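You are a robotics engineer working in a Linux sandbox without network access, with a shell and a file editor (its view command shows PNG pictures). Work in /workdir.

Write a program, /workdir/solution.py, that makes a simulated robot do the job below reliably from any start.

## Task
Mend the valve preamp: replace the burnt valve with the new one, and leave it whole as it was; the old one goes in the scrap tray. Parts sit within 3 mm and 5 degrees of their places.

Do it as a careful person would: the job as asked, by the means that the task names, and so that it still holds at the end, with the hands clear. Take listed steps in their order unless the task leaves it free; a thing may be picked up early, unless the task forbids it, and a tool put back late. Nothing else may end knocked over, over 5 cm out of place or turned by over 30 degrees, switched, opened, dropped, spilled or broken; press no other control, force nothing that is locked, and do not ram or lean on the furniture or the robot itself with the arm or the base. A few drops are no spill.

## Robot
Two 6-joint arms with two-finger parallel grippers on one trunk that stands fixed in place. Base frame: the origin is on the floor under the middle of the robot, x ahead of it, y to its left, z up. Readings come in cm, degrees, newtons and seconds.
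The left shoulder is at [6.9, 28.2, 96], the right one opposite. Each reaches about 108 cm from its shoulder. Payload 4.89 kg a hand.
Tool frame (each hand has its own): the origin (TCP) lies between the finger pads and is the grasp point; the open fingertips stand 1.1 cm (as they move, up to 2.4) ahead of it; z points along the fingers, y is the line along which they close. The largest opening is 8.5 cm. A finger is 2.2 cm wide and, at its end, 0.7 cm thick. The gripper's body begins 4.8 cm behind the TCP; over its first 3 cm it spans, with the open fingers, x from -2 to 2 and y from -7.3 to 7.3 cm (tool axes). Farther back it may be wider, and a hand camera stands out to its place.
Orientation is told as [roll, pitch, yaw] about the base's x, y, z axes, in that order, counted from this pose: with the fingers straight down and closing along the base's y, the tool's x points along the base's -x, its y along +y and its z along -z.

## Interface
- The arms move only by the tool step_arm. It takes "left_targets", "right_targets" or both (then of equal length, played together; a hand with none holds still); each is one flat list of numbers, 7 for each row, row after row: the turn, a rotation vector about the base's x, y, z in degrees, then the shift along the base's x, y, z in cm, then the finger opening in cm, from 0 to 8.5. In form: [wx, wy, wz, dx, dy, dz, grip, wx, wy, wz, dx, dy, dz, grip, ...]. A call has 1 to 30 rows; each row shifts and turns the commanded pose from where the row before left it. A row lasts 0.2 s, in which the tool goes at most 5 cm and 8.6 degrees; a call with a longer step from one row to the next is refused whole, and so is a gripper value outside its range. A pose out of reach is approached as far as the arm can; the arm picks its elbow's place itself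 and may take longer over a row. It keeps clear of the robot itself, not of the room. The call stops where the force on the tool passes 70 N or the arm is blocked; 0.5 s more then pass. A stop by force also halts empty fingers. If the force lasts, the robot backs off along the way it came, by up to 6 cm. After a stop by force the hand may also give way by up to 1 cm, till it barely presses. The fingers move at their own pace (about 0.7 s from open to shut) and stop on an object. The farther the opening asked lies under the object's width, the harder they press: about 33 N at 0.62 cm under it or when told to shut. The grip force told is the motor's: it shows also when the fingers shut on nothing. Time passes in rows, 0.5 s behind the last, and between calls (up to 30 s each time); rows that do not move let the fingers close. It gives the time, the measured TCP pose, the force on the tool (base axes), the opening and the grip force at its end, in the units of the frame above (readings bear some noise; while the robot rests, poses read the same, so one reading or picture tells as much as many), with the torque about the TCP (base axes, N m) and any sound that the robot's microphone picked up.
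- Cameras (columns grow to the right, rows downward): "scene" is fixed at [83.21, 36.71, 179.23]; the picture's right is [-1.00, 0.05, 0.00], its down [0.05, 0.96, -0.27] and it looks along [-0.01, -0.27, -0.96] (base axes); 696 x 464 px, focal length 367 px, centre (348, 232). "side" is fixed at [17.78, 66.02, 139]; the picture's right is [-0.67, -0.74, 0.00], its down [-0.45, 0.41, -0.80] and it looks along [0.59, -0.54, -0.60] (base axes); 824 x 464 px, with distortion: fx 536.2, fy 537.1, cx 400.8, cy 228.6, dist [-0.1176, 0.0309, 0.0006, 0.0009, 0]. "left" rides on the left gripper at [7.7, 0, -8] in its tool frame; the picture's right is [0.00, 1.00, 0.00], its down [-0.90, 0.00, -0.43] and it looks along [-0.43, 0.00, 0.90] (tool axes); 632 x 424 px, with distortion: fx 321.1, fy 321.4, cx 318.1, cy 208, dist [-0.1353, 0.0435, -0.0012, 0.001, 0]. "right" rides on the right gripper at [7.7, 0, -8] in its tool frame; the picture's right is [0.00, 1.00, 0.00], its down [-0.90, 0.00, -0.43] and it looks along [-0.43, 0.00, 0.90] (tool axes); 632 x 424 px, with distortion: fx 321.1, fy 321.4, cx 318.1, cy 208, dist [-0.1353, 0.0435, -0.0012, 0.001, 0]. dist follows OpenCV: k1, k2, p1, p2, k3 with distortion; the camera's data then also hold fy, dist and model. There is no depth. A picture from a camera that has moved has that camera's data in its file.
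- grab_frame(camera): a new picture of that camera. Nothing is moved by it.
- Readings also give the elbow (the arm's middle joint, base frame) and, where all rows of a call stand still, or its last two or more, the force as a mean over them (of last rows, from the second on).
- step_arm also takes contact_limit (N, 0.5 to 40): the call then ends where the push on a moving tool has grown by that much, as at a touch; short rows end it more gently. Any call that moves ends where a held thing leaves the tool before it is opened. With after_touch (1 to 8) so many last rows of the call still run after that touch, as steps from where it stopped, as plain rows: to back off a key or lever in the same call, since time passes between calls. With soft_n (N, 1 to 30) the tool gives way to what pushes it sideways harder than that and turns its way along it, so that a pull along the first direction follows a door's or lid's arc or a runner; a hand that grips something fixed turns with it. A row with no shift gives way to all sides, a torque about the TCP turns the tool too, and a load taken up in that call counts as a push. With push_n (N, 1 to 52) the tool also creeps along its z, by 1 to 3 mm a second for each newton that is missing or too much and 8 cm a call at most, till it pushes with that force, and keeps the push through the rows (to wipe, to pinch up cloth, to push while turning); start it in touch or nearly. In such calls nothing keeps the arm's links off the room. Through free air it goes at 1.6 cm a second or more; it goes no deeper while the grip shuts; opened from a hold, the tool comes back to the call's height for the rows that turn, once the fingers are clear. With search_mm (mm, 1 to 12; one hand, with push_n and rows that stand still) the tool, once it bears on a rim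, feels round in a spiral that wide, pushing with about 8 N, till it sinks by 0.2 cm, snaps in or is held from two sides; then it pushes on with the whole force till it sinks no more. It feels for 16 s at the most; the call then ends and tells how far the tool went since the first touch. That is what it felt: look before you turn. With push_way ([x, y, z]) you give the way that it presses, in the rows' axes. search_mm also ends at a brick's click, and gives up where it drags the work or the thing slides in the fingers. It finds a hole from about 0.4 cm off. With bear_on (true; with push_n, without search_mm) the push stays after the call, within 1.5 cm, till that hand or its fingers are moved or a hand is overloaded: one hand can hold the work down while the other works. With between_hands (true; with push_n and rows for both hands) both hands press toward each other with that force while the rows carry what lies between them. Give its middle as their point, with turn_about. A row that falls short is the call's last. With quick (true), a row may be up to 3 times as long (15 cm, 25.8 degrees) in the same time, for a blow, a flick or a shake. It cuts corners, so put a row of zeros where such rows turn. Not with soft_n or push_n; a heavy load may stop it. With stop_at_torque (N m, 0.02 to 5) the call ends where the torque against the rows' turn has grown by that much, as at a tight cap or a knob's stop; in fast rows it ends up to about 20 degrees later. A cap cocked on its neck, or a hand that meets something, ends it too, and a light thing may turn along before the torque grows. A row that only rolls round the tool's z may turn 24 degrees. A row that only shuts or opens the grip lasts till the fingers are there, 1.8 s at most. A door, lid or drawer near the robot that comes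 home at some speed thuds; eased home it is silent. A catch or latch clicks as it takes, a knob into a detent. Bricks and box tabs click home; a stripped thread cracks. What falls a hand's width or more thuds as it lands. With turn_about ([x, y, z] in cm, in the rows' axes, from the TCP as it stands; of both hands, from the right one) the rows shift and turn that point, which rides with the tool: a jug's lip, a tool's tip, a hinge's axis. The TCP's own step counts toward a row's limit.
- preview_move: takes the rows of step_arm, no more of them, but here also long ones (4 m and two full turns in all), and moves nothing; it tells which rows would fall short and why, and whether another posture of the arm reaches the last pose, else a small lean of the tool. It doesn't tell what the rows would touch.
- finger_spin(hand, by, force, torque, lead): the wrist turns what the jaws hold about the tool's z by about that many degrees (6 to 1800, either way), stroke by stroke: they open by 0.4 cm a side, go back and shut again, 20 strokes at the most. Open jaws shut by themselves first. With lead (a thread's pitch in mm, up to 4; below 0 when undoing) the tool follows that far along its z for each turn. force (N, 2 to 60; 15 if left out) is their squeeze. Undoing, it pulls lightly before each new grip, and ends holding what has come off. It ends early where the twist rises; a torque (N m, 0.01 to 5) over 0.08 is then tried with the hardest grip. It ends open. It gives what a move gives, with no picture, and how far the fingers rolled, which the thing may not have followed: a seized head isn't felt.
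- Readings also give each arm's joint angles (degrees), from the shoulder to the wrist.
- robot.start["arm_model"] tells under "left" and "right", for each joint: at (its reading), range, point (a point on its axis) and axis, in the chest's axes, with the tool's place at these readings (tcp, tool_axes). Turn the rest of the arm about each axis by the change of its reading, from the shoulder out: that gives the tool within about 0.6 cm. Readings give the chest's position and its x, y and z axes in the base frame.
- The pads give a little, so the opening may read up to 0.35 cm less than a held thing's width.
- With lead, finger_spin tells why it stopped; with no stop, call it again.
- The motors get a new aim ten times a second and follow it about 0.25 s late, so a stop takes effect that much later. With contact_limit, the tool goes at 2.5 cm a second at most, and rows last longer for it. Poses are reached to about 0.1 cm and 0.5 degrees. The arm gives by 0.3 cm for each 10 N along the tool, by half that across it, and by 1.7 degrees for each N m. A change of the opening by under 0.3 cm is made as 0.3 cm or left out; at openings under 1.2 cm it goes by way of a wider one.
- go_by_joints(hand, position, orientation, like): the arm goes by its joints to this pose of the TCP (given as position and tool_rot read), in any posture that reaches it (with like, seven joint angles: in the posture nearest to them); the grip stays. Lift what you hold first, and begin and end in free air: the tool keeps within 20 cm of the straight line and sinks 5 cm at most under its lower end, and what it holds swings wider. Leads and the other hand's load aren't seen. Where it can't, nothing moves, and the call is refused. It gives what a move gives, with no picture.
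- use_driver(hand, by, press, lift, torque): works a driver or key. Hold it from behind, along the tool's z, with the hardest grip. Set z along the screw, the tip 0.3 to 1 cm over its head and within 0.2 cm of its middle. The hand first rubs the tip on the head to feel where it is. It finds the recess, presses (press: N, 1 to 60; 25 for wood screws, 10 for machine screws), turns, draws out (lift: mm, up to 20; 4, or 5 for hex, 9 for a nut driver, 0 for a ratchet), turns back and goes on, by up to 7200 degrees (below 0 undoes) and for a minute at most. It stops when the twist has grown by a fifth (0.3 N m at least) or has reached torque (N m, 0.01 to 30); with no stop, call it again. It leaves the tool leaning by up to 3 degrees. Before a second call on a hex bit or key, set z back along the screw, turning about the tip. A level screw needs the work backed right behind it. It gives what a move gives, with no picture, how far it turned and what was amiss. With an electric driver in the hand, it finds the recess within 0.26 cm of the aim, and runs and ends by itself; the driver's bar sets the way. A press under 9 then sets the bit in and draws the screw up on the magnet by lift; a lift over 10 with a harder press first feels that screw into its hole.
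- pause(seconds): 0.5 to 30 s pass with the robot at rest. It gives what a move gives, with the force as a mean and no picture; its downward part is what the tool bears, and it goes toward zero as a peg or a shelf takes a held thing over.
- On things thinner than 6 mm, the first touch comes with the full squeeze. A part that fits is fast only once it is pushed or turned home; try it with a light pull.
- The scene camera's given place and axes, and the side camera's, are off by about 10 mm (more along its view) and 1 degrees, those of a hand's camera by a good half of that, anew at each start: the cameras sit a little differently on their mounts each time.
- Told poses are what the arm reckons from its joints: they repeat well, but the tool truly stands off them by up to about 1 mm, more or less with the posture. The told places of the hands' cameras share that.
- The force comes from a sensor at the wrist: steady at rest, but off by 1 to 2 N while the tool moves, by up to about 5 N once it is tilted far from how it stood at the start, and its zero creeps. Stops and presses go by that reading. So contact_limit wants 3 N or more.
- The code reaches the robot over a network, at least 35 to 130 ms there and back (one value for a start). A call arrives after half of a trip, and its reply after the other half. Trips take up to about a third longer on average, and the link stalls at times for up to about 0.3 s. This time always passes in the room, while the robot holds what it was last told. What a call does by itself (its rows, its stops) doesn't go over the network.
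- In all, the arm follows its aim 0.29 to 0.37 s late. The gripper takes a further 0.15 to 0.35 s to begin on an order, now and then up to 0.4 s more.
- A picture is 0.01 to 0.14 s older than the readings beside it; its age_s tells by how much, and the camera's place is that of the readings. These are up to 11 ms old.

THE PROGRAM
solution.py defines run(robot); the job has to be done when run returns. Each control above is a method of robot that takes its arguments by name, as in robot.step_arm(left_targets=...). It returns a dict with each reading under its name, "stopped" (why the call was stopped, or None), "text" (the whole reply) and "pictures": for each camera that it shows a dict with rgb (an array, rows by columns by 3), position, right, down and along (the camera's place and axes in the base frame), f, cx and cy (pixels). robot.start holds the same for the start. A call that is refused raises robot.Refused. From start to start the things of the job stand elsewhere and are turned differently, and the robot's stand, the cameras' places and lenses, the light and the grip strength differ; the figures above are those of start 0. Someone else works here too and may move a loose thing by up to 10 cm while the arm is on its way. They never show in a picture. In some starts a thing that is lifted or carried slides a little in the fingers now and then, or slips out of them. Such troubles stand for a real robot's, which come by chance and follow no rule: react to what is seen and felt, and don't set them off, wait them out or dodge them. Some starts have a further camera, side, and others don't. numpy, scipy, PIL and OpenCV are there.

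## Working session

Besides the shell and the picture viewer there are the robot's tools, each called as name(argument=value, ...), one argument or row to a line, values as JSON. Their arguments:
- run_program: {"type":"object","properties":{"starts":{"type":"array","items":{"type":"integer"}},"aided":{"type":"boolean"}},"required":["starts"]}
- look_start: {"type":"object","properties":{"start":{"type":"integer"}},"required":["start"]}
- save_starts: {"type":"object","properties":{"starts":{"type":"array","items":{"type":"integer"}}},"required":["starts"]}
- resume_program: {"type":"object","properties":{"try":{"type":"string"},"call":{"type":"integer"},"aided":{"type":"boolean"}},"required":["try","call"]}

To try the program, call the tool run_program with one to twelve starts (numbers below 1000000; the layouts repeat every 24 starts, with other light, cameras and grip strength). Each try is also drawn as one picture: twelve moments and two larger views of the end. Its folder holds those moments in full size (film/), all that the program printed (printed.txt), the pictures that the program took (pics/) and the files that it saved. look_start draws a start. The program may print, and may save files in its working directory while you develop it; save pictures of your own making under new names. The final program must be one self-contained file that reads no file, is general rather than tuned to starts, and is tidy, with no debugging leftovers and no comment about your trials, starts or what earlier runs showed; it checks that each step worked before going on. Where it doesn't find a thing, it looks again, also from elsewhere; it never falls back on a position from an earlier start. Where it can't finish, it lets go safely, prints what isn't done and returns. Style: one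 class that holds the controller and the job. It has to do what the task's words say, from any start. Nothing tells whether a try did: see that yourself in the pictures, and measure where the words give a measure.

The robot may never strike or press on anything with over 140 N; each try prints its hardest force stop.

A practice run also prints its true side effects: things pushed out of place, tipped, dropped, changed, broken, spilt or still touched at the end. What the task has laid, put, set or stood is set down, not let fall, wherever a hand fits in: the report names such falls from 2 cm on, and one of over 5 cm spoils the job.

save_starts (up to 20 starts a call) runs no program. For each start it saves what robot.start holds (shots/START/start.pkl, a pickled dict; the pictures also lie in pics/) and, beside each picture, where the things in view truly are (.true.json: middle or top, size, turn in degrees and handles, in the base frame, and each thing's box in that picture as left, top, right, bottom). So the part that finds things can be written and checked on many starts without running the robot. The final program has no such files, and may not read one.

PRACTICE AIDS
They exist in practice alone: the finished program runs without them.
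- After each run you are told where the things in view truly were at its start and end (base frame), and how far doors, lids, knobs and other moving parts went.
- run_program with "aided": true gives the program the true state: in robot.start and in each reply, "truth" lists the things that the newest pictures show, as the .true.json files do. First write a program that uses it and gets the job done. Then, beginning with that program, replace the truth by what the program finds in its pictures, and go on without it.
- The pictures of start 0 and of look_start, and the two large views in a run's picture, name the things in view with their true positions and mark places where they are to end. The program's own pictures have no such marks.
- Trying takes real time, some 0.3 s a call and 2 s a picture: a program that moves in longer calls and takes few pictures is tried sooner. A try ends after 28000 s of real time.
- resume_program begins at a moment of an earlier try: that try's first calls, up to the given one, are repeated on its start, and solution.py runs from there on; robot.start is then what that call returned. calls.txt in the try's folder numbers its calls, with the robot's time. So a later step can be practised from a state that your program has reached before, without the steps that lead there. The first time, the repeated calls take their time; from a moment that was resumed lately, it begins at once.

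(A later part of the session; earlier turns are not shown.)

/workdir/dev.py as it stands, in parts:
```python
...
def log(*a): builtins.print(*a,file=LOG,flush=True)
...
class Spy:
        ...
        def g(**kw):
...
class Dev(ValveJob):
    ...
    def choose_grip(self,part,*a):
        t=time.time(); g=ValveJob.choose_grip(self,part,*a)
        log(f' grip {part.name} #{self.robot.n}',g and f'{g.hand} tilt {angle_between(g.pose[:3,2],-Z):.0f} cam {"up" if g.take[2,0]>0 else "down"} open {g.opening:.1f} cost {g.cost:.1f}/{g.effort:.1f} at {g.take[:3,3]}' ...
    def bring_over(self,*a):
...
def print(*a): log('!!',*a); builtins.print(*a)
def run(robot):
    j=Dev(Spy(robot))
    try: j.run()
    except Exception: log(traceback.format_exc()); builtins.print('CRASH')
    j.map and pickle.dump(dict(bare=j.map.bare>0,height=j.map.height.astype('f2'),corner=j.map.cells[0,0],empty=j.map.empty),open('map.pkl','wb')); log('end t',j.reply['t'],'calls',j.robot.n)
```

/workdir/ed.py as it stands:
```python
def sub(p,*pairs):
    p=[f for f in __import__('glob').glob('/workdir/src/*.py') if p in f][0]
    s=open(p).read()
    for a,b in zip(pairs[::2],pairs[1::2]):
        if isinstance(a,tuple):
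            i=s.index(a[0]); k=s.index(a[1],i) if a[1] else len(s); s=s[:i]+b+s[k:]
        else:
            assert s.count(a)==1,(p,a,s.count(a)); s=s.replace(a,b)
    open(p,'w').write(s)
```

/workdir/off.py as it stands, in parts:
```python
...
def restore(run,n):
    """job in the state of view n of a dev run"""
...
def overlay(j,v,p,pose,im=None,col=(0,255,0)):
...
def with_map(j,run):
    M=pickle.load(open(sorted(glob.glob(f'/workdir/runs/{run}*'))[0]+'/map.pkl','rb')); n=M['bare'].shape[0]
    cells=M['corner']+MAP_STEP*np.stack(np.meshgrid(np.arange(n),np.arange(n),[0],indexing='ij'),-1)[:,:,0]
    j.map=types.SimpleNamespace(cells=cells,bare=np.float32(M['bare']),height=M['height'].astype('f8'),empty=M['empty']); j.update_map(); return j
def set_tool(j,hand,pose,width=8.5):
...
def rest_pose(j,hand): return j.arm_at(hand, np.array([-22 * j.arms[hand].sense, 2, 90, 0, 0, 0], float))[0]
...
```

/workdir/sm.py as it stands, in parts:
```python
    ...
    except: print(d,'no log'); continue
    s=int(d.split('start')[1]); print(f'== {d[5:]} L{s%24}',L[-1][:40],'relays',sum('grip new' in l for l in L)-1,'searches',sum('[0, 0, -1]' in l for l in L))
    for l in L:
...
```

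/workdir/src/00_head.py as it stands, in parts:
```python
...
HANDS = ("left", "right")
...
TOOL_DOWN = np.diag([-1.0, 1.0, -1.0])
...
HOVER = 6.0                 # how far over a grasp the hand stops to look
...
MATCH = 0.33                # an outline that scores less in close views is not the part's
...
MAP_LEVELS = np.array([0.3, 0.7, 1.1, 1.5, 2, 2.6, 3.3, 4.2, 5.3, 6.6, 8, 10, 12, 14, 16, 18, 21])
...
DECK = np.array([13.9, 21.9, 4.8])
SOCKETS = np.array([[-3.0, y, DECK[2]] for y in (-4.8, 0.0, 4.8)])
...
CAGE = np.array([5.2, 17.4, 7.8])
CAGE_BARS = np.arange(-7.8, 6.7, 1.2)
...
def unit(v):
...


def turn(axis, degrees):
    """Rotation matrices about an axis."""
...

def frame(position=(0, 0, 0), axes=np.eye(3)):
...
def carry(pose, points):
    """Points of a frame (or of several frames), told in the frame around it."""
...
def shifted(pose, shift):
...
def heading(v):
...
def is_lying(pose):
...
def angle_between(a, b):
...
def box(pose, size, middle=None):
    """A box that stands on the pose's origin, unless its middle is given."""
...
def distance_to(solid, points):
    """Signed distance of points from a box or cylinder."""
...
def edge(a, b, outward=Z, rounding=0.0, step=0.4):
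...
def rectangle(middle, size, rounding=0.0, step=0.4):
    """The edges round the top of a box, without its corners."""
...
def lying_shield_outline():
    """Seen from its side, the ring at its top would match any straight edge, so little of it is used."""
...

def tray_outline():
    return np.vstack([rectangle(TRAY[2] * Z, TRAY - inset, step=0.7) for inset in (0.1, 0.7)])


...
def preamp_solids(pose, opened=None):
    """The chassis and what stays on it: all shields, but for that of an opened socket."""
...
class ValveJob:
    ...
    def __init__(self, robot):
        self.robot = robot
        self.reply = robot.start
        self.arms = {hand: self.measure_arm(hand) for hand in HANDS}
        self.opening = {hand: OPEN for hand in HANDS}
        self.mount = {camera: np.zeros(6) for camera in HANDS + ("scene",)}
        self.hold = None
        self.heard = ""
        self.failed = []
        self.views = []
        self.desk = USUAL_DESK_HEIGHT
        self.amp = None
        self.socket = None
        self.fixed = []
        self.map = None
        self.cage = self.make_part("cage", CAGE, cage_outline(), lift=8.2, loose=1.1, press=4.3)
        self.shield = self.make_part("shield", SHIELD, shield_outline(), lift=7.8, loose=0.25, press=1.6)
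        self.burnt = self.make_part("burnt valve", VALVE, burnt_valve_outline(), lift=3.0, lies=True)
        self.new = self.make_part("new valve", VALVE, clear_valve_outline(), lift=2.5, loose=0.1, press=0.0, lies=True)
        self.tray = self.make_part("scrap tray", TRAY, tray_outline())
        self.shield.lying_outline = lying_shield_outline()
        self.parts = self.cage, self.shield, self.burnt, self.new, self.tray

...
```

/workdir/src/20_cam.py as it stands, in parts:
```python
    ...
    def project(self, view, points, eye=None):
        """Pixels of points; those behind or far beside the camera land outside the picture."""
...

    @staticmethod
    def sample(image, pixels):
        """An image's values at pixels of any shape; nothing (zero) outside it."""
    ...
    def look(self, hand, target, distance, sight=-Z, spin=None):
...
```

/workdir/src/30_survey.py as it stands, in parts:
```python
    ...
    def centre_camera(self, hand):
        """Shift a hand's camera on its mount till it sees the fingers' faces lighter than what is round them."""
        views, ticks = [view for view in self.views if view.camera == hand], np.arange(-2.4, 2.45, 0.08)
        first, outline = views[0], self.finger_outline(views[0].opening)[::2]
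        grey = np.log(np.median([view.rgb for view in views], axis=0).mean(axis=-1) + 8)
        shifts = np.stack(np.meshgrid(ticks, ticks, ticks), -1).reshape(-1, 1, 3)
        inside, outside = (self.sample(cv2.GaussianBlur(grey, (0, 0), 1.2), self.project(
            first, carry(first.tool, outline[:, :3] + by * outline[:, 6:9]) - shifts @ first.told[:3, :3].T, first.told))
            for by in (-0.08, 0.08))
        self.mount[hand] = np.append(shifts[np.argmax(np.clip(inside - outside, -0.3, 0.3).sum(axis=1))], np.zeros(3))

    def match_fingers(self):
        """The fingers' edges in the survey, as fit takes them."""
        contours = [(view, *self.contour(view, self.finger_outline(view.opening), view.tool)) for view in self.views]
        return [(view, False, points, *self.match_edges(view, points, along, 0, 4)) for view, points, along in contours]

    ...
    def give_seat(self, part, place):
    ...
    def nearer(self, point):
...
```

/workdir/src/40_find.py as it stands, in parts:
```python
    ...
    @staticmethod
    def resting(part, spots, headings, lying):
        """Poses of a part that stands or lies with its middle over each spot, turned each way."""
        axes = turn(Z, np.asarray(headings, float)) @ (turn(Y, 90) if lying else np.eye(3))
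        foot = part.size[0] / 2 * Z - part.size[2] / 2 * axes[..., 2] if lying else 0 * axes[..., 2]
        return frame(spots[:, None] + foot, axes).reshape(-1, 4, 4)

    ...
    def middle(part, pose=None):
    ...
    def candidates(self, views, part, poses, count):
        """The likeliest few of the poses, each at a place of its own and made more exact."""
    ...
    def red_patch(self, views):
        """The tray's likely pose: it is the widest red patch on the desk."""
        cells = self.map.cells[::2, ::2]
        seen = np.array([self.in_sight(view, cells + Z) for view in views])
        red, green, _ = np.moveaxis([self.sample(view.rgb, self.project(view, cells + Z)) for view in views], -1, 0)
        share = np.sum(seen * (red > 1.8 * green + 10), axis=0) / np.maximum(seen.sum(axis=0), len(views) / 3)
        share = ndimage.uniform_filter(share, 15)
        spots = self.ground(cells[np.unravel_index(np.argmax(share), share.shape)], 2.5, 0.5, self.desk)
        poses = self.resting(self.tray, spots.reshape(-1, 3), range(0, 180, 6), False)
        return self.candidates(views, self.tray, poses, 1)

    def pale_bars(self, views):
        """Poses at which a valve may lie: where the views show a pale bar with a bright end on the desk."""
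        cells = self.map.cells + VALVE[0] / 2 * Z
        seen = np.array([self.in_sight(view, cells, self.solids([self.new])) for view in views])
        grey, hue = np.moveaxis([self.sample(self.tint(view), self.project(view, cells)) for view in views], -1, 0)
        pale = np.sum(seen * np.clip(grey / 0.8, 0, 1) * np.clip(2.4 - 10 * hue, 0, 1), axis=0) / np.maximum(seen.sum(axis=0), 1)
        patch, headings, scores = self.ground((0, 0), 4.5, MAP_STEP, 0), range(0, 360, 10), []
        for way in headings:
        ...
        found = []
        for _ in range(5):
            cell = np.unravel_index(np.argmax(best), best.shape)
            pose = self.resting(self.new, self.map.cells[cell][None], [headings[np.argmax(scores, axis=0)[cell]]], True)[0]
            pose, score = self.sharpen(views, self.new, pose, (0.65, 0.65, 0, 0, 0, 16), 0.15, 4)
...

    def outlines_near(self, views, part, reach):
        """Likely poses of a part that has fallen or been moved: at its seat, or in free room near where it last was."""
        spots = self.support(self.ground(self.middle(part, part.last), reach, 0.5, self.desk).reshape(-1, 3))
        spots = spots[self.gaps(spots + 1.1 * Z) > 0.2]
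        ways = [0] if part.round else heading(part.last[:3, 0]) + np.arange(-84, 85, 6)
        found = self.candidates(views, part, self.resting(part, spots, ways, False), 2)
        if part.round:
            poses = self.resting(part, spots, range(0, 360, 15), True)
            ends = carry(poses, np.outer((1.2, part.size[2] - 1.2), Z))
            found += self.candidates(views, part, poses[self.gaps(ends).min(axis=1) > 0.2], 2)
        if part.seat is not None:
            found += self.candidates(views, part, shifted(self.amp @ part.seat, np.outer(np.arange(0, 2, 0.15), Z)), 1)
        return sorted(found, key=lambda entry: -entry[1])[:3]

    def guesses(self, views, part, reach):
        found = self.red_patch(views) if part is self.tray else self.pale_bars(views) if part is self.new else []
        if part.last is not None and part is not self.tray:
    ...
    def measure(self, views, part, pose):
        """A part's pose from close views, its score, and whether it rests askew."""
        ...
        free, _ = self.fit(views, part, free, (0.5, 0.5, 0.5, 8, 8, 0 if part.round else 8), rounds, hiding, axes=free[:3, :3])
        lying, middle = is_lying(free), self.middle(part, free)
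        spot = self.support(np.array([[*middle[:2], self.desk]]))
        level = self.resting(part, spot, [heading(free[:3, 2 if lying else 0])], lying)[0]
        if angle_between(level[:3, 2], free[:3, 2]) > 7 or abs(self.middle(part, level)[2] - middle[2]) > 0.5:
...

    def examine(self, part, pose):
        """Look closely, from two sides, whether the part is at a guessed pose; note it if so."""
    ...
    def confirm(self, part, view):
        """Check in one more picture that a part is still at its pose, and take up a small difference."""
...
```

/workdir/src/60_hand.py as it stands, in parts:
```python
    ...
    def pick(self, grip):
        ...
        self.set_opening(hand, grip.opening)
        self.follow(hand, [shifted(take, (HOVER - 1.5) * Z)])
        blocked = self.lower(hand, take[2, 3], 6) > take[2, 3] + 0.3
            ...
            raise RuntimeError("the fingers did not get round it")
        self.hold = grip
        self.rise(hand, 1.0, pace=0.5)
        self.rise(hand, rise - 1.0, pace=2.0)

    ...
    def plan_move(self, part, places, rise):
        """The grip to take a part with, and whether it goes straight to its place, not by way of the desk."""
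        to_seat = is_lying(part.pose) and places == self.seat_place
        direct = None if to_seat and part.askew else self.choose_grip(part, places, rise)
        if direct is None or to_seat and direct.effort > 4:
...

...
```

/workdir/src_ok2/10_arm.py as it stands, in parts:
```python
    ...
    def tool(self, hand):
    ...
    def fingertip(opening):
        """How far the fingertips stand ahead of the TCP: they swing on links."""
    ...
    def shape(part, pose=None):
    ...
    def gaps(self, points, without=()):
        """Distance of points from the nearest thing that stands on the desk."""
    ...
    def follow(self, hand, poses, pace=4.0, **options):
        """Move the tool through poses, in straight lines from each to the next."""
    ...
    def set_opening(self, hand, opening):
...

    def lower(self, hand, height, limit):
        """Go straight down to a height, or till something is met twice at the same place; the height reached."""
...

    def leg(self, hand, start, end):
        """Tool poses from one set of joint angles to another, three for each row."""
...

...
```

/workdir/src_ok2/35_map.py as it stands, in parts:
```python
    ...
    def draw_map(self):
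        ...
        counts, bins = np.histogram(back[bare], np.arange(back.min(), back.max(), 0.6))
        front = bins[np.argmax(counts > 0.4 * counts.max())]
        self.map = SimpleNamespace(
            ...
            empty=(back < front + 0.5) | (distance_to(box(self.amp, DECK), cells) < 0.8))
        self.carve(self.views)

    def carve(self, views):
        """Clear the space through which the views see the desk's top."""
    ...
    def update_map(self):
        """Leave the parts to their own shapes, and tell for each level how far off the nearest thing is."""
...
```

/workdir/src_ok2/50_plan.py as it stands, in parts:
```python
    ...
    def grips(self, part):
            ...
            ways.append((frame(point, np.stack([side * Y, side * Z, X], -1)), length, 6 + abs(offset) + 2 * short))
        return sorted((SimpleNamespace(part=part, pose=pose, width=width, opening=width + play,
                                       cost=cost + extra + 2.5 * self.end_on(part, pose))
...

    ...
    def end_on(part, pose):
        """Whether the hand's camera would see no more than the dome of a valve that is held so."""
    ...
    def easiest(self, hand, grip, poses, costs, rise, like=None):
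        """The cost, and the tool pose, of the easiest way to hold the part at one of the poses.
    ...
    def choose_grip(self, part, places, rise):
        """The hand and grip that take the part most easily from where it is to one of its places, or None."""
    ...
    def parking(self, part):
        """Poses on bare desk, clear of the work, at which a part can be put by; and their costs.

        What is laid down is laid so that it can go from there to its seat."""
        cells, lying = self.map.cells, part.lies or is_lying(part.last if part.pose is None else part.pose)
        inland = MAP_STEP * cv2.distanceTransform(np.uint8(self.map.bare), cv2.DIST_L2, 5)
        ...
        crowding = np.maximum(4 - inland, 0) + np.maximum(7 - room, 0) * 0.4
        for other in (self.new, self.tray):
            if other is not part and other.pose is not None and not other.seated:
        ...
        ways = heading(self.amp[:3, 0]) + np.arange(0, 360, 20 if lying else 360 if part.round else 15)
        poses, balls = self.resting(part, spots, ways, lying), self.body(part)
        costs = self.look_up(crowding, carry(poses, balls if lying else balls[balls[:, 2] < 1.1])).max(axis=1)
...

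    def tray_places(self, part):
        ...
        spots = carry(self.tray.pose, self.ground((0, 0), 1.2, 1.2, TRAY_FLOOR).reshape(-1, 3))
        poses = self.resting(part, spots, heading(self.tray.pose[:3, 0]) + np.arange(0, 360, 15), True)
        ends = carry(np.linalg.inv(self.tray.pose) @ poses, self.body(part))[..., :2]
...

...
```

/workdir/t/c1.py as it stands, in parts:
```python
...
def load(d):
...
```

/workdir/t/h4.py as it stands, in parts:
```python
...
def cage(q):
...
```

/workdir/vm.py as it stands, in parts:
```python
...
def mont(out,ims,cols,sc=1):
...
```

View /workdir/v/a.png

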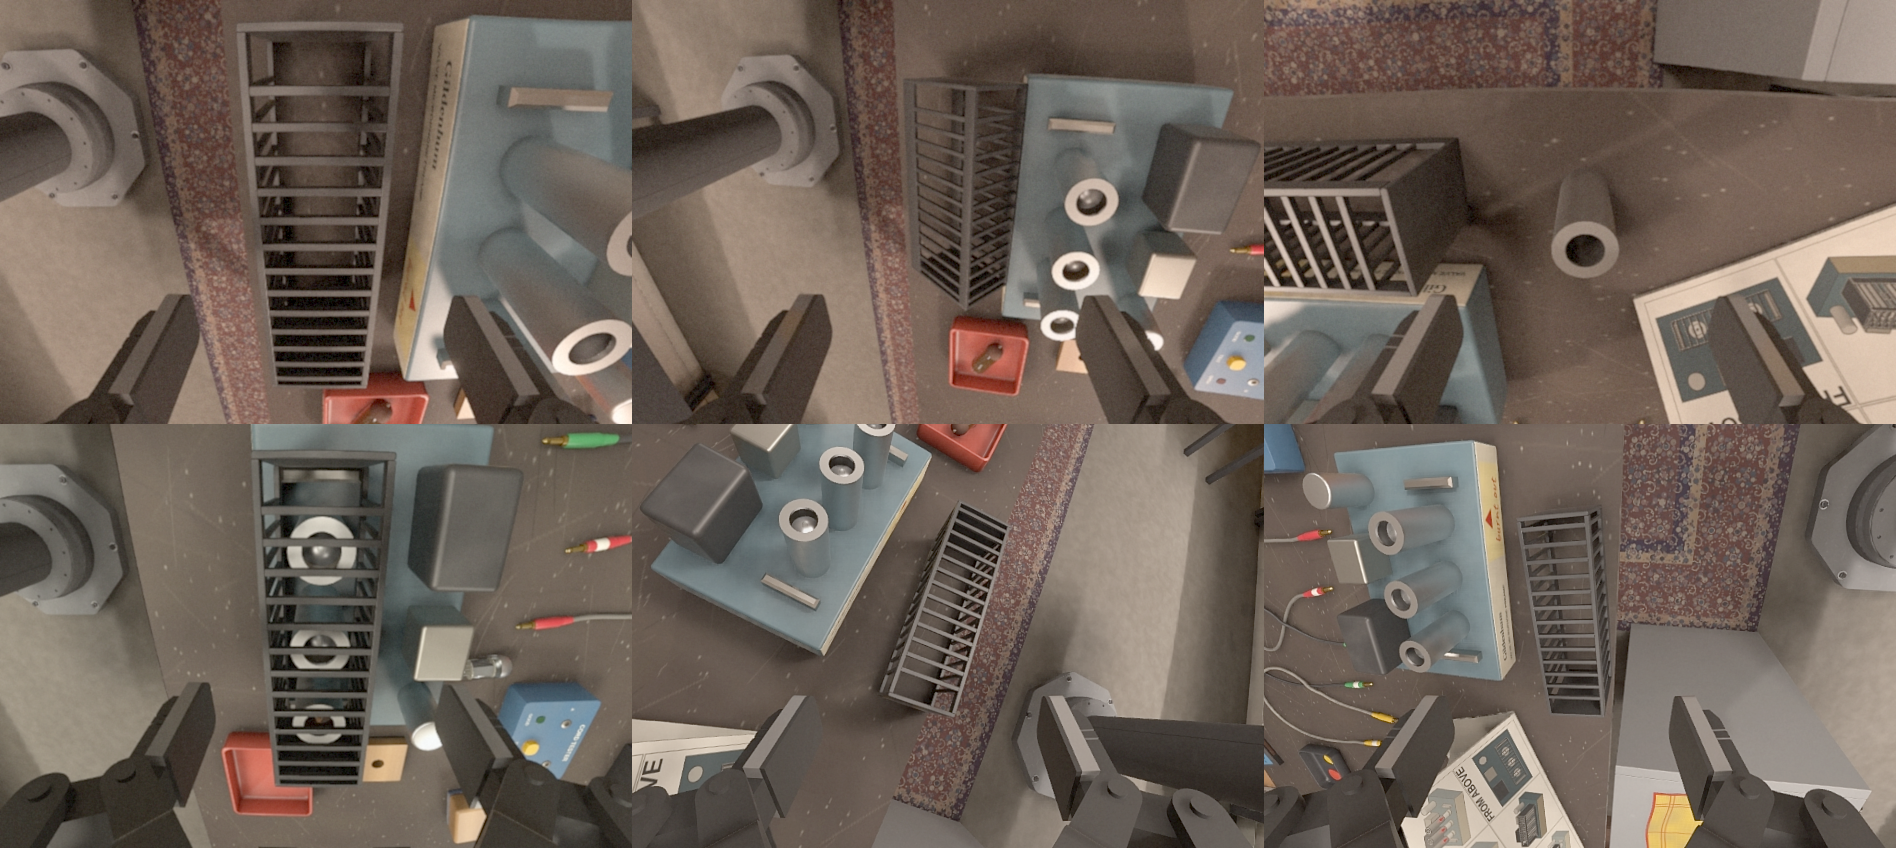

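```bash
cd /workdir && python3 - <<'EOF'
from ed import sub
sub('30_survey',("        grey = np.log(np.median(","    def match_fingers("),'''        grey = np.log(np.median([view.rgb for view in views], axis=0).mean(axis=-1) + 8)
        grey, scores = cv2.GaussianBlur(grey, (0, 0), 1.2), []
        shifts = np.stack(np.meshgrid(ticks, ticks, ticks), -1).reshape(len(ticks), -1, 1, 3)
        sides = [carry(first.tool, outline[:, :3] + by * outline[:, 6:9]) for by in (-0.08, 0.08)]
        for layer in shifts @ first.told[:3, :3].T:
            inside, outside = (self.sample(grey, self.project(first, side - layer, first.told)) for side in sides)
            scores.append(np.clip(inside - outside, -0.3, 0.3).sum(axis=1))
        self.mount[hand] = np.append(shifts.reshape(-1, 3)[np.argmax(scores)], np.zeros(3))

''')
sub('00_head','''def tray_outline():''','''def lying_cage_outline():
    """The frame and the bars all round."""
    x, y, top = CAGE * (0.5, 0.5, 1) - (0.01, 0.02, 0.07)
    hoop = [(-x, 0.3), (-x, top), (x, top), (x, 0.3)]
    return np.vstack([rectangle(level * Z, (2 * x, 2 * y), step=0.9) for level in (0, top)]
                     + [edge((a, at, low), (b, at, high), step=2.4) for (a, low), (b, high) in zip(hoop, hoop[1:])
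                        for at in (-y, y, *CAGE_BARS - 0.15, *CAGE_BARS + 0.15)])


def tray_outline():''',
"        self.shield.lying_outline = lying_shield_outline()\n","        self.cage.lying_outline, self.shield.lying_outline = lying_cage_outline(), lying_shield_outline()\n")
sub('40_find',("    def resting(","    @staticmethod\n    def middle("),'''    def resting(part, spots, headings, tilt=0):
        """Poses of a part that stands, leans or lies with its middle over each spot, turned each way."""
        axes = turn(Z, np.asarray(headings, float)) @ turn(Y, tilt)
        foot = np.abs(turn(Y, tilt)[2]) @ part.size / 2 * Z - part.size[2] / 2 * axes[..., 2]
        return frame(spots[:, None] + foot, axes).reshape(-1, 4, 4)

''',"range(0, 180, 6), False)","range(0, 180, 6))","[headings[np.argmax(scores, axis=0)[cell]]], True)","[headings[np.argmax(scores, axis=0)[cell]]], 90)",
("        ways = [0] if part.round else heading(part.last","        if part.seat is not None:"),'''        if part.round:
            manners = (0, [0]), (90, range(0, 360, 15))
        else:
            ways = heading(part.last[:3, 1]) - 90 + np.arange(-60, 61, 6)
            manners = [(0, ways)] + [(tilt, ways[5:-5]) for tilt in (42, -42, 66, -66, 90, -90)]
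        for tilt, ways in manners:
            poses = self.resting(part, spots, ways, tilt)
            ends = carry(poses, np.outer((-0.3, 0.3), part.size * (Z if part.round else Y)) + part.size[2] / 2 * Z)
            found += self.candidates(views, part, poses[self.gaps(ends).min(axis=1) > 0.2], 1 + part.round)
''',"spots = spots[self.gaps(spots + 1.1 * Z) > 0.2]","spots, found = spots[self.gaps(spots + 1.1 * Z) > 0.2], []",
"lying, middle = is_lying(free), self.middle(part, free)","lying, middle = part.round and is_lying(free), self.middle(part, free)",
"2 if lying else 0])], lying)[0]","2 if lying else 0])], 90 * lying)[0]")
sub('50_plan',"part.lies or is_lying(part.last if part.pose is None else part.pose)","part.lies or part.round and is_lying(part.last if part.pose is None else part.pose)",
"self.resting(part, spots, ways, lying)","self.resting(part, spots, ways, 90 * lying)","np.arange(0, 360, 15), True)","np.arange(0, 360, 15), 90)")
EOF
grep -n "resting(" src/*.py t/*.py | cut -c1-150; cat > t/f2.py <<'EOF'
from off import *
import resource
run='021_start3'
for ns in ((33,34,35),(42,43,44),(51,52,53)):
    j,v=restore(run,ns[0]); with_map(j,run); V=[restore(run,n)[1] for n in ns]; t=time.time()
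    F=j.outlines_near(V,j.cage,{33:12,42:16,51:24}[ns[0]]); print('%.1fs'%(time.time()-t),resource.getrusage(0).ru_maxrss/1e3,[(j.middle(j.cage,p),round(angle_between(p[:3,2],Z)),round(s,2)) for p,s in F])
    V=[restore(run,k)[1] for k in (36,37)]
    for p,s in F:
        q,s,a=j.measure(V,j.cage,p); print('   ',j.middle(j.cage,q),q[:3,2],round(angle_between(q[:3,2],Z)),round(s,2),a)
q=j.measure(V,j.cage,F[0][0])[0]
mont('v/a.png',[overlay(j,v,j.cage,q,(255*(v.rgb/255)**.6).astype('u1')) for v in V],2,1.2)
EOF
./py t/f2.py
```

```text
src/40_find.py:12:    def resting(part, spots, headings, tilt=0):
src/40_find.py:49:        poses = self.resting(self.tray, spots.reshape(-1, 3), range(0, 180, 6))
src/40_find.py:71:            pose = self.resting(self.new, self.map.cells[cell][None], [headings[np.argmax(scores, axis=0)[cell]]], 90)[0]
src/40_find.py:87:            poses = self.resting(part, spots, ways, tilt)
src/40_find.py:110:        level = self.resting(part, spot, [heading(free[:3, 2 if lying else 0])], 90 * lying)[0]
src/50_plan.py:112:        poses, balls = self.resting(part, spots, ways, 90 * lying), self.body(part)
src/50_plan.py:123:        poses = self.resting(part, spots, heading(self.tray.pose[:3, 0]) + np.arange(0, 360, 15), 90)
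t/t11.py:12:    F=j.candidates(j.views,j.new,j.resting(j.new,c[m],range(0,360,15),True),4); T=truth(s,'new valve')
t/t12.py:6:    P=j.resting(j.new,j.ground(c,.6,.3,j.desk).reshape(-1,3),range(0,360,5),True)
t/t15.py:10:    F=j.candidates(V,P,j.resting(P,j.ground(m,4,.5,j.desk).reshape(-1,3),range(0,360,12),True),3)
4.1s 180.828 [(array([75.65, 10.92, 75.6 ]), 42, np.float64(0.4)), (array([72.65, 10.92, 74.87]), 0, np.float64(0.34)), (array([73.85, 10.92, 75.6 ]), 42, np.float64(0.31))]
    [75.4  10.88 75.41] [-0.63 -0.    0.78] 39 0.19 True
    [72.33 11.32 74.87] [0. 0. 1.] 0 0.26 False
    [73.69 10.92 75.53] [ 0.78 -0.01  0.63] 51 0.44 True
5.8s 206.7 [(array([75.65, 10.92, 75.6 ]), 42, np.float64(0.38)), (array([74.15, 10.92, 75.6 ]), 42, np.float64(0.27)), (array([72.7 , 10.92, 74.93]), 66, np.float64(0.27))]
    [75.4  10.88 75.41] [-0.63 -0.    0.78] 39 0.19 True
    [73.67 10.91 75.59] [ 0.78 -0.01  0.63] 51 0.45 True
    [72.48 10.88 75.94] [ 0.94 -0.01  0.35] 70 0.24 True
10.8s 300.688 [(array([75.65, 10.92, 75.6 ]), 42, np.float64(0.43)), (array([73.85, 10.92, 75.6 ]), 42, np.float64(0.38)), (array([72.65, 10.92, 74.87]), 0, np.float64(0.37))]
    [75.4  10.88 75.41] [-0.63 -0.    0.78] 39 0.19 True
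    [73.69 10.92 75.53] [ 0.78 -0.01  0.63] 51 0.44 True
    [72.33 11.32 74.87] [0. 0. 1.] 0 0.26 False
```

View /workdir/v/a.png

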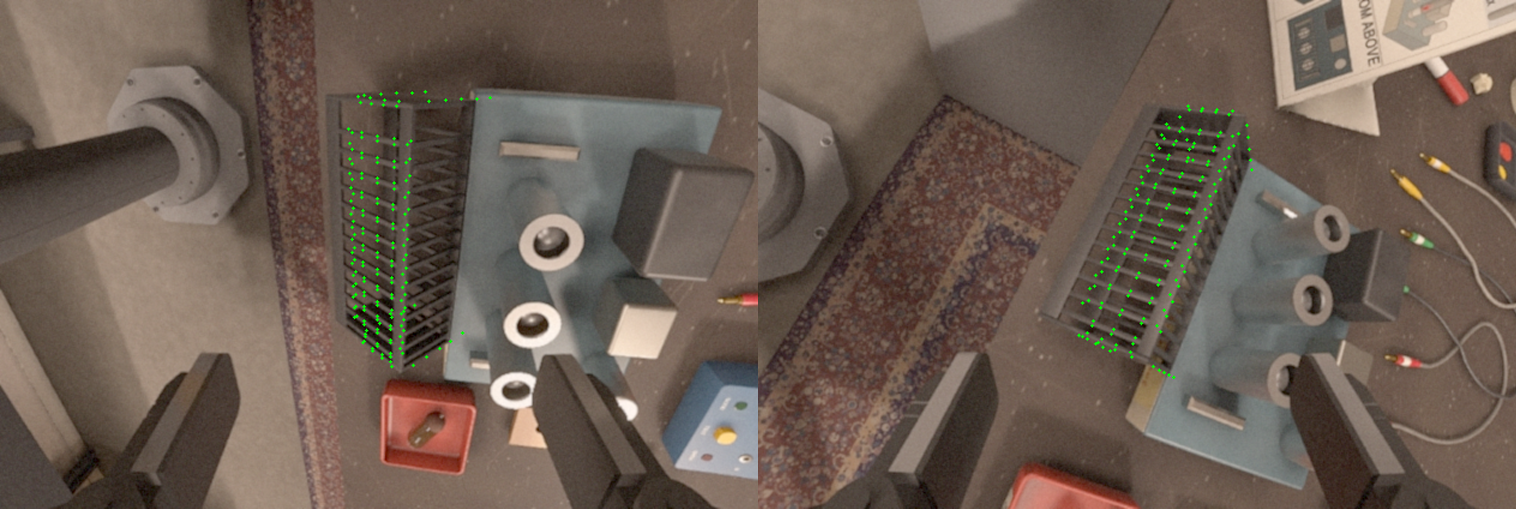

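```bash
cd /workdir && python3 - <<'EOF'
from ed import sub
sub('40_find',"(42, -42, 66, -66, 90, -90)","(48, -48, 70, -70, 90, -90)",
'''        for tilt, ways in manners:
''','''        core = np.unique(list(product((-1, 1), repeat=3)) * np.maximum(part.size / 2 - 1.45, 0), axis=0)
        for tilt, ways in manners:
''',("            ends = carry(poses, np.outer((-0.3","        if part.seat is not None:"),'''            free = self.gaps(carry(poses, core + part.size[2] / 2 * Z)).min(axis=1) > 0.2
            found += self.candidates(views, part, poses[free], 1 + part.round) if free.any() else []
''')
sub('10_arm',("    def lower(","    def leg("),'''    def lower(self, hand, height, limit, way=Z):
        """Go down along a line to a height, or till something is met twice at the same place; the height reached."""
        for _ in range(6):
            before = self.tool(hand)
            if self.follow(hand, [shifted(before, (height - before[2, 3]) * way / way[2])], 0.25, contact_limit=limit):
                break
            if before[2, 3] - self.tool(hand)[2, 3] < 0.08:
                break
        return self.tool(hand)[2, 3]

''')
sub('50_plan',("        return sorted((SimpleNamespace(part=part","    @staticmethod\n    def end_on"),'''        grips = [SimpleNamespace(part=part, pose=pose, width=width, opening=width + play, pinch=False,
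                                 cost=cost + extra + 2.5 * self.end_on(part, pose))
                 for pose, width, cost in ways for play, extra in ((1.6, 0.0), (0.8, 1.6))]
        return sorted(grips + self.pinches() * (part is self.cage), key=lambda grip: grip.cost)

    def pinches(self):
        """Grips for a cage that has tipped over: on its end plate, with one finger in the wide gap next to it."""
        poses = [frame((0, CAGE[1] / 2 + 0.1, CAGE[2]), turn(Y, tilt) @ turn(Z, spin) @ TOOL_DOWN)
                 @ frame((1.7 - self.fingertip(0)) * Z) for tilt, spin in product(range(-40, 41, 20), (0, 180))]
        return [SimpleNamespace(part=self.cage, pose=pose, width=0.3, opening=1.3, pinch=True, cost=9.0) for pose in poses]

''')
sub('60_hand',('''        self.follow(hand, [shifted(take, (HOVER - 1.5) * Z)])''',"        self.hold = grip\n"),'''        way = -take[:3, 2] if grip.pinch else Z
        self.follow(hand, [shifted(take, (HOVER - 1.5) * way)])
        blocked = self.lower(hand, take[2, 3], 6, way) > take[2, 3] + 0.3
        if not blocked:
            self.follow(hand, [take])
            self.set_opening(hand, 0)
        part.last, part.pose, part.seated = part.pose, None, False
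        if blocked or abs(self.width(hand) - grip.width) > 0.45:
            self.set_opening(hand, grip.opening)
            self.follow(hand, [shifted(take, HOVER * way)], pace=3.0)
            self.failed.append(take)
            raise RuntimeError("the fingers did not get round it")
''',
'''        to_seat = is_lying(part.pose) and places == self.seat_place
''','''        to_seat = angle_between(part.pose[:3, 2], Z) > 20 and places == self.seat_place
''')
open('dev.py','a').write('')
s=open('dev.py').read()
s=s.replace("log('end t',j.reply['t'],'calls',j.robot.n)","log('end t',j.reply['t'],'calls',j.robot.n,'MB',int(__import__('resource').getrusage(0).ru_maxrss/1e3))")
s=s.replace("tilt {angle_between(g.pose[:3,2],-Z):.0f} cam","tilt {angle_between(g.pose[:3,2],-Z):.0f}{\" PINCH\"*g.pinch} cam")
open('dev.py','w').write(s)
EOF
sed -i 's/L\[-1\]\[:40\]/L[-1][:44]/' sm.py
./py t/f2.py | cut -c1-200; cat >> t/f2.py <<'EOF'
j.cage.pose=j.measure(V,j.cage,max(F,key=lambda f:j.measure(V,j.cage,f[0])[1])[0])[0]; j.cage.askew=True
for h in HANDS: set_tool(j,h,rest_pose(j,h))
t=time.time(); g,direct=j.plan_move(j.cage,j.seat_place,8.2); print(g.hand,g.pinch,g.effort,g.take,direct,time.time()-t)
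EOF
./py t/f2.py | tail -5
```

```text
5.0s 273.724 [(array([72.65, 10.92, 74.87]), 0, np.float64(0.34)), (array([73.7 , 10.92, 75.51]), 48, np.float64(0.31)), (array([74.35, 10.92, 74.74]), 70, np.float64(0.19))]
    [72.33 11.32 74.87] [0. 0. 1.] 0 0.26 False
    [73.7  10.94 75.48] [ 0.77 -0.01  0.63] 51 0.43 True
    [74.67 11.3  74.71] [ 0.91 -0.01  0.42] 65 0.24 True
7.2s 404.96 [(array([73.85, 10.92, 75.51]), 48, np.float64(0.31)), (array([72.5 , 10.92, 74.87]), 0, np.float64(0.26)), (array([73.35, 10.92, 74.74]), 70, np.float64(0.21))]
    [73.7  10.94 75.49] [ 0.78 -0.01  0.63] 51 0.45 True
    [72.82 11.26 74.64] [-0.1  -0.1   0.99] 8 0.28 True
    [72.54 10.73 75.75] [ 0.94 -0.01  0.35] 70 0.24 True
13.4s 697.604 [(array([72.65, 10.92, 74.87]), 0, np.float64(0.37)), (array([73.7 , 10.92, 75.51]), 48, np.float64(0.34)), (array([71.2 ,  9.72, 73.57]), 90, np.float64(0.3))]
    [72.33 11.32 74.87] [0. 0. 1.] 0 0.26 False
    [73.7  10.94 75.48] [ 0.77 -0.01  0.63] 51 0.43 True
    [73.18 10.68 73.44] [ 0.98 -0.01  0.19] 79 0.16 True
    [73.18 10.68 73.44] [ 0.98 -0.01  0.19] 79 0.16 True
left True 10.39427305787828 [[-0.98  0.   -0.19 76.9 ]
 [ 0.    1.    0.   19.71]
 [ 0.19  0.   -0.98 78.65]
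 [ 0.    0.    0.    1.  ]] False 0.18408799171447754
```

```bash
cd /workdir && python3 - <<'EOF'
from ed import sub
sub('40_find',("        for tilt, ways in manners:","        if part.seat is not None:"),'''        for tilt, ways in manners:
            poses = [self.resting(part, spots, [way], tilt) for way in ways]
            poses = np.concatenate([at[self.gaps(carry(at, core + part.size[2] / 2 * Z)).min(axis=1) > 0.2] for at in poses])
            found += self.candidates(views, part, poses, 1 + part.round) if len(poses) else []
''',("    def examine(","    def confirm("),'''    def examine(self, part, guesses):
        """Look closely, from two sides, at each guessed pose till the part is found; whether it was."""
        while guesses:
            part.pose = guesses[0]
            middle = self.middle(part)
            hand = self.nearer(middle)
            way = part.pose[:3, 2] if is_lying(part.pose) else np.cross(middle - self.arms[hand].base, Z)
            try:
                views = [self.look(hand, middle, 11 + part.size.max(), side * unit(way * (1, 1, 0)) - Z)
                         for side in (0.45, -0.45)]
            finally:
                part.pose = None
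            here = np.linalg.norm(self.middle(part, np.array(guesses)) - middle, axis=1) < 3.5
            pose, score, askew = max((self.measure(views, part, guess) for guess in compress(guesses, here)),
                                     key=lambda entry: entry[1])
            if score > MATCH:
                part.pose, part.askew = pose, askew
                self.views += views
                self.carve(views)
                return True
            guesses = list(compress(guesses, ~here))
        return False

    def find(self, part):
        """Find a part: in the survey if it was never seen, else round its last place, and then farther afield."""
        part.pose, part.seated = None, False
        if part.last is None and self.examine(part, self.guesses(self.views, part, 0)):
            return
        middle = self.amp[:3, 3] if part.last is None else np.array([*self.middle(part, part.last)[:2], self.desk + 3])
        for reach, distance, way in ((12, 29, Y), (16, 34, X), (24, 42, Y)):
            views = [self.look(self.nearer(middle), middle, distance, side * way - Z) for side in (0.35, 0, -0.35)]
            if self.examine(part, self.guesses(views, part, reach)):
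                return
        raise RuntimeError(f"the {part.name} was not found")

''',"key=lambda entry: -entry[1])[:3]\n\n    def guesses","key=lambda entry: -entry[1])[:4]\n\n    def guesses")
sub('00_head',"from itertools import product","from itertools import compress, product")
EOF
cat > t/m2.py <<'EOF'
from off import *
ims=[]
for s in (3,58,59,62,66,68,69,71):
    run=f'021_start{s}'; j,v=restore(run,26); with_map(j,run); h=j.map.height
    im=np.dstack([np.clip(h*40,0,255),j.map.bare*130+np.clip(h*8,0,120),(h>20)*200]).astype('u1')
    for p,c in zip(j.parts,((255,255,255),(0,255,255),(0,0,0),(255,255,0),(255,0,255))):
        if p.pose is not None: im[distance_to(j.shape(p),j.map.cells+(j.middle(p)[2]-j.desk)*Z)<0]=c
    im[distance_to(box(j.amp,DECK),j.map.cells+Z)<0]=(60,120,255)
    ims.append(np.ascontiguousarray(im[::-1,::-1][50:260]))
mont('v/a.png',ims,4,1.3)
EOF
./py t/m2.py
```

```text
(no output)
```

View /workdir/v/a.png

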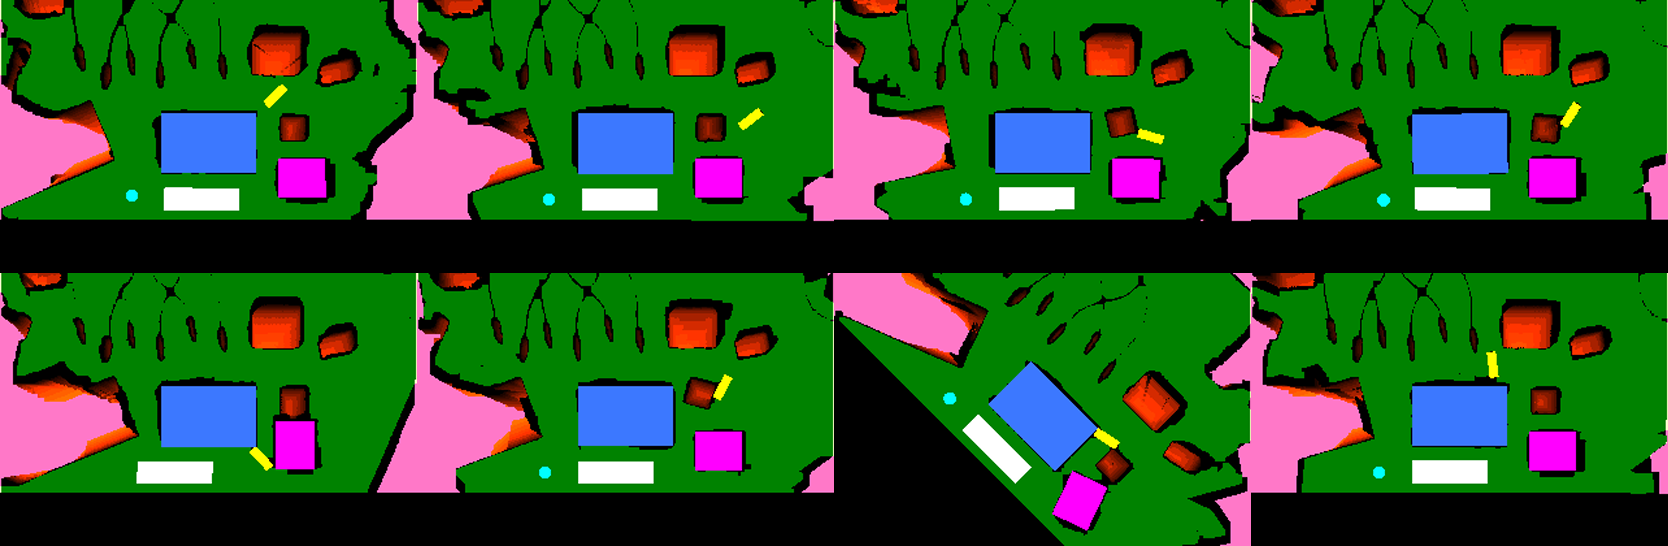

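```bash
cd /workdir && python3 - <<'EOF'
from ed import sub
sub('35_map',("        front = bins[","        self.carve(self.views)"),'''        ledge = back - bins[np.argmax(counts > 0.4 * counts.max())]
        self.map = SimpleNamespace(cells=cells, ledge=ledge, bare=np.float32(bare & (ledge > 0.5)),
                                   through=np.zeros((len(MAP_LEVELS) - 1,) + bare.shape, bool),
                                   empty=(ledge < 0.5) | (distance_to(box(self.amp, DECK), cells) < 0.8))
''')
sub('50_plan',"        for other in (self.new, self.tray):","        crowding += 0.8 * np.maximum(part.size[2] - self.map.ledge, 0)\n        for other in (self.new, self.tray):",
"Poses on bare desk, clear of the work, at which","Poses on bare desk, clear of the work and of the desk's edge, at which")
s=open('off.py').read()
s=s.replace("empty=M['empty']); j.update_map()","empty=M['empty']); b=cells@j.amp[:3,0]; j.map.ledge=b-b[M['bare']].min()+.5; j.update_map()")
open('off.py','w').write(s)
EOF
cat > t/m3.py <<'EOF'
from off import *
ims=[]
for s in (3,58,59,62,66,68,69,71,65,60,32,'020_start55','020_start56','020_start57','020_start61','020_start64'):
    run=f'021_start{s}' if isinstance(s,int) else s
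    n=min(int(f[-6:-4]) for f in glob.glob(f'runs/{run}/v*.pkl') if (pickle.load(open(f,'rb'))['state']['hold'] or [0])[0]=='cage')-1
    j,v=restore(run,n); with_map(j,run); h=j.map.height
    for hd in HANDS: set_tool(j,hd,rest_pose(j,hd))
    out=[]
    for p in (j.cage,j.shield):
        if p is j.shield: j.socket=0; j.fixed=preamp_solids(j.amp,0); j.give_seat(p,SOCKETS[0])
        g=j.choose_grip(p,j.parking,4.0); give=j.easiest(g.hand,g,*j.parking(p),4.0)[1]; p.pose=give@np.linalg.inv(g.pose); p.seated=False
        out+=[g.hand,round(g.effort,1),give[:2,3]]
    print(run,*out)
    im=np.dstack([np.clip(h*40,0,255),j.map.bare*130+np.clip(h*8,0,120),(h>20)*200]).astype('u1')
    for p,c in zip(j.parts,((255,255,255),(0,255,255),(0,0,0),(255,255,0),(255,0,255))):
        if p.pose is not None: im[distance_to(j.shape(p),j.map.cells+(j.middle(p)[2]-j.desk)*Z)<0]=c
    im[distance_to(box(j.amp,DECK),j.map.cells+Z)<0]=(60,120,255)
    ims.append(np.ascontiguousarray(im[::-1,::-1][60:240]))
mont('v/a.png',ims,4,1.1)
EOF
./py t/m3.py | cut -c1-100
```

```text
021_start3 left 0.4 [79.32 25.85] left 0.1 [73.02  8.75]
021_start58 left 1.0 [78.08 16.66] right 0.3 [77.73  1.7 ]
021_start59 left 0.9 [78.13 27.27] left 0.1 [78.13 11.97]
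021_start62 right 0.7 [ 86.24 -29.05] left 0.1 [73.08  8.66]
021_start66 left 0.8 [ 83.17 -14.68] left 0.1 [73.97 34.82]
021_start68 right 0.2 [ 77.94 -33.15] left 0.1 [68.94 20.85]
021_start69 right 0.2 [ 50.63 -17.25] left 0.1 [81.23 25.95]
021_start71 right 0.7 [ 85.38 -27.31] left 0.1 [74.03 25.79]
021_start65 right 0.6 [ 82.52 -28.2 ] left 0.1 [73.87 24.9 ]
021_start60 right 1.6 [ 97.54 -29.99] left 0.6 [93.   21.71]
021_start32 left 1.0 [77.98 27.12] left 0.2 [77.98 11.82]
020_start55 right 0.2 [ 77.17 -28.05] left 0.1 [69.07 25.95]
020_start56 left 1.5 [77.98 27.27] left 0.1 [77.98 11.97]
020_start57 right 0.4 [ 87.07 -32.07] left 0.1 [73.02  3.83]
020_start61 right 0.9 [ 86.58 -14.87] left 0.1 [68.93 34.92]
020_start64 left 0.9 [78.02 31.33] left 0.2 [78.02 16.03]
```

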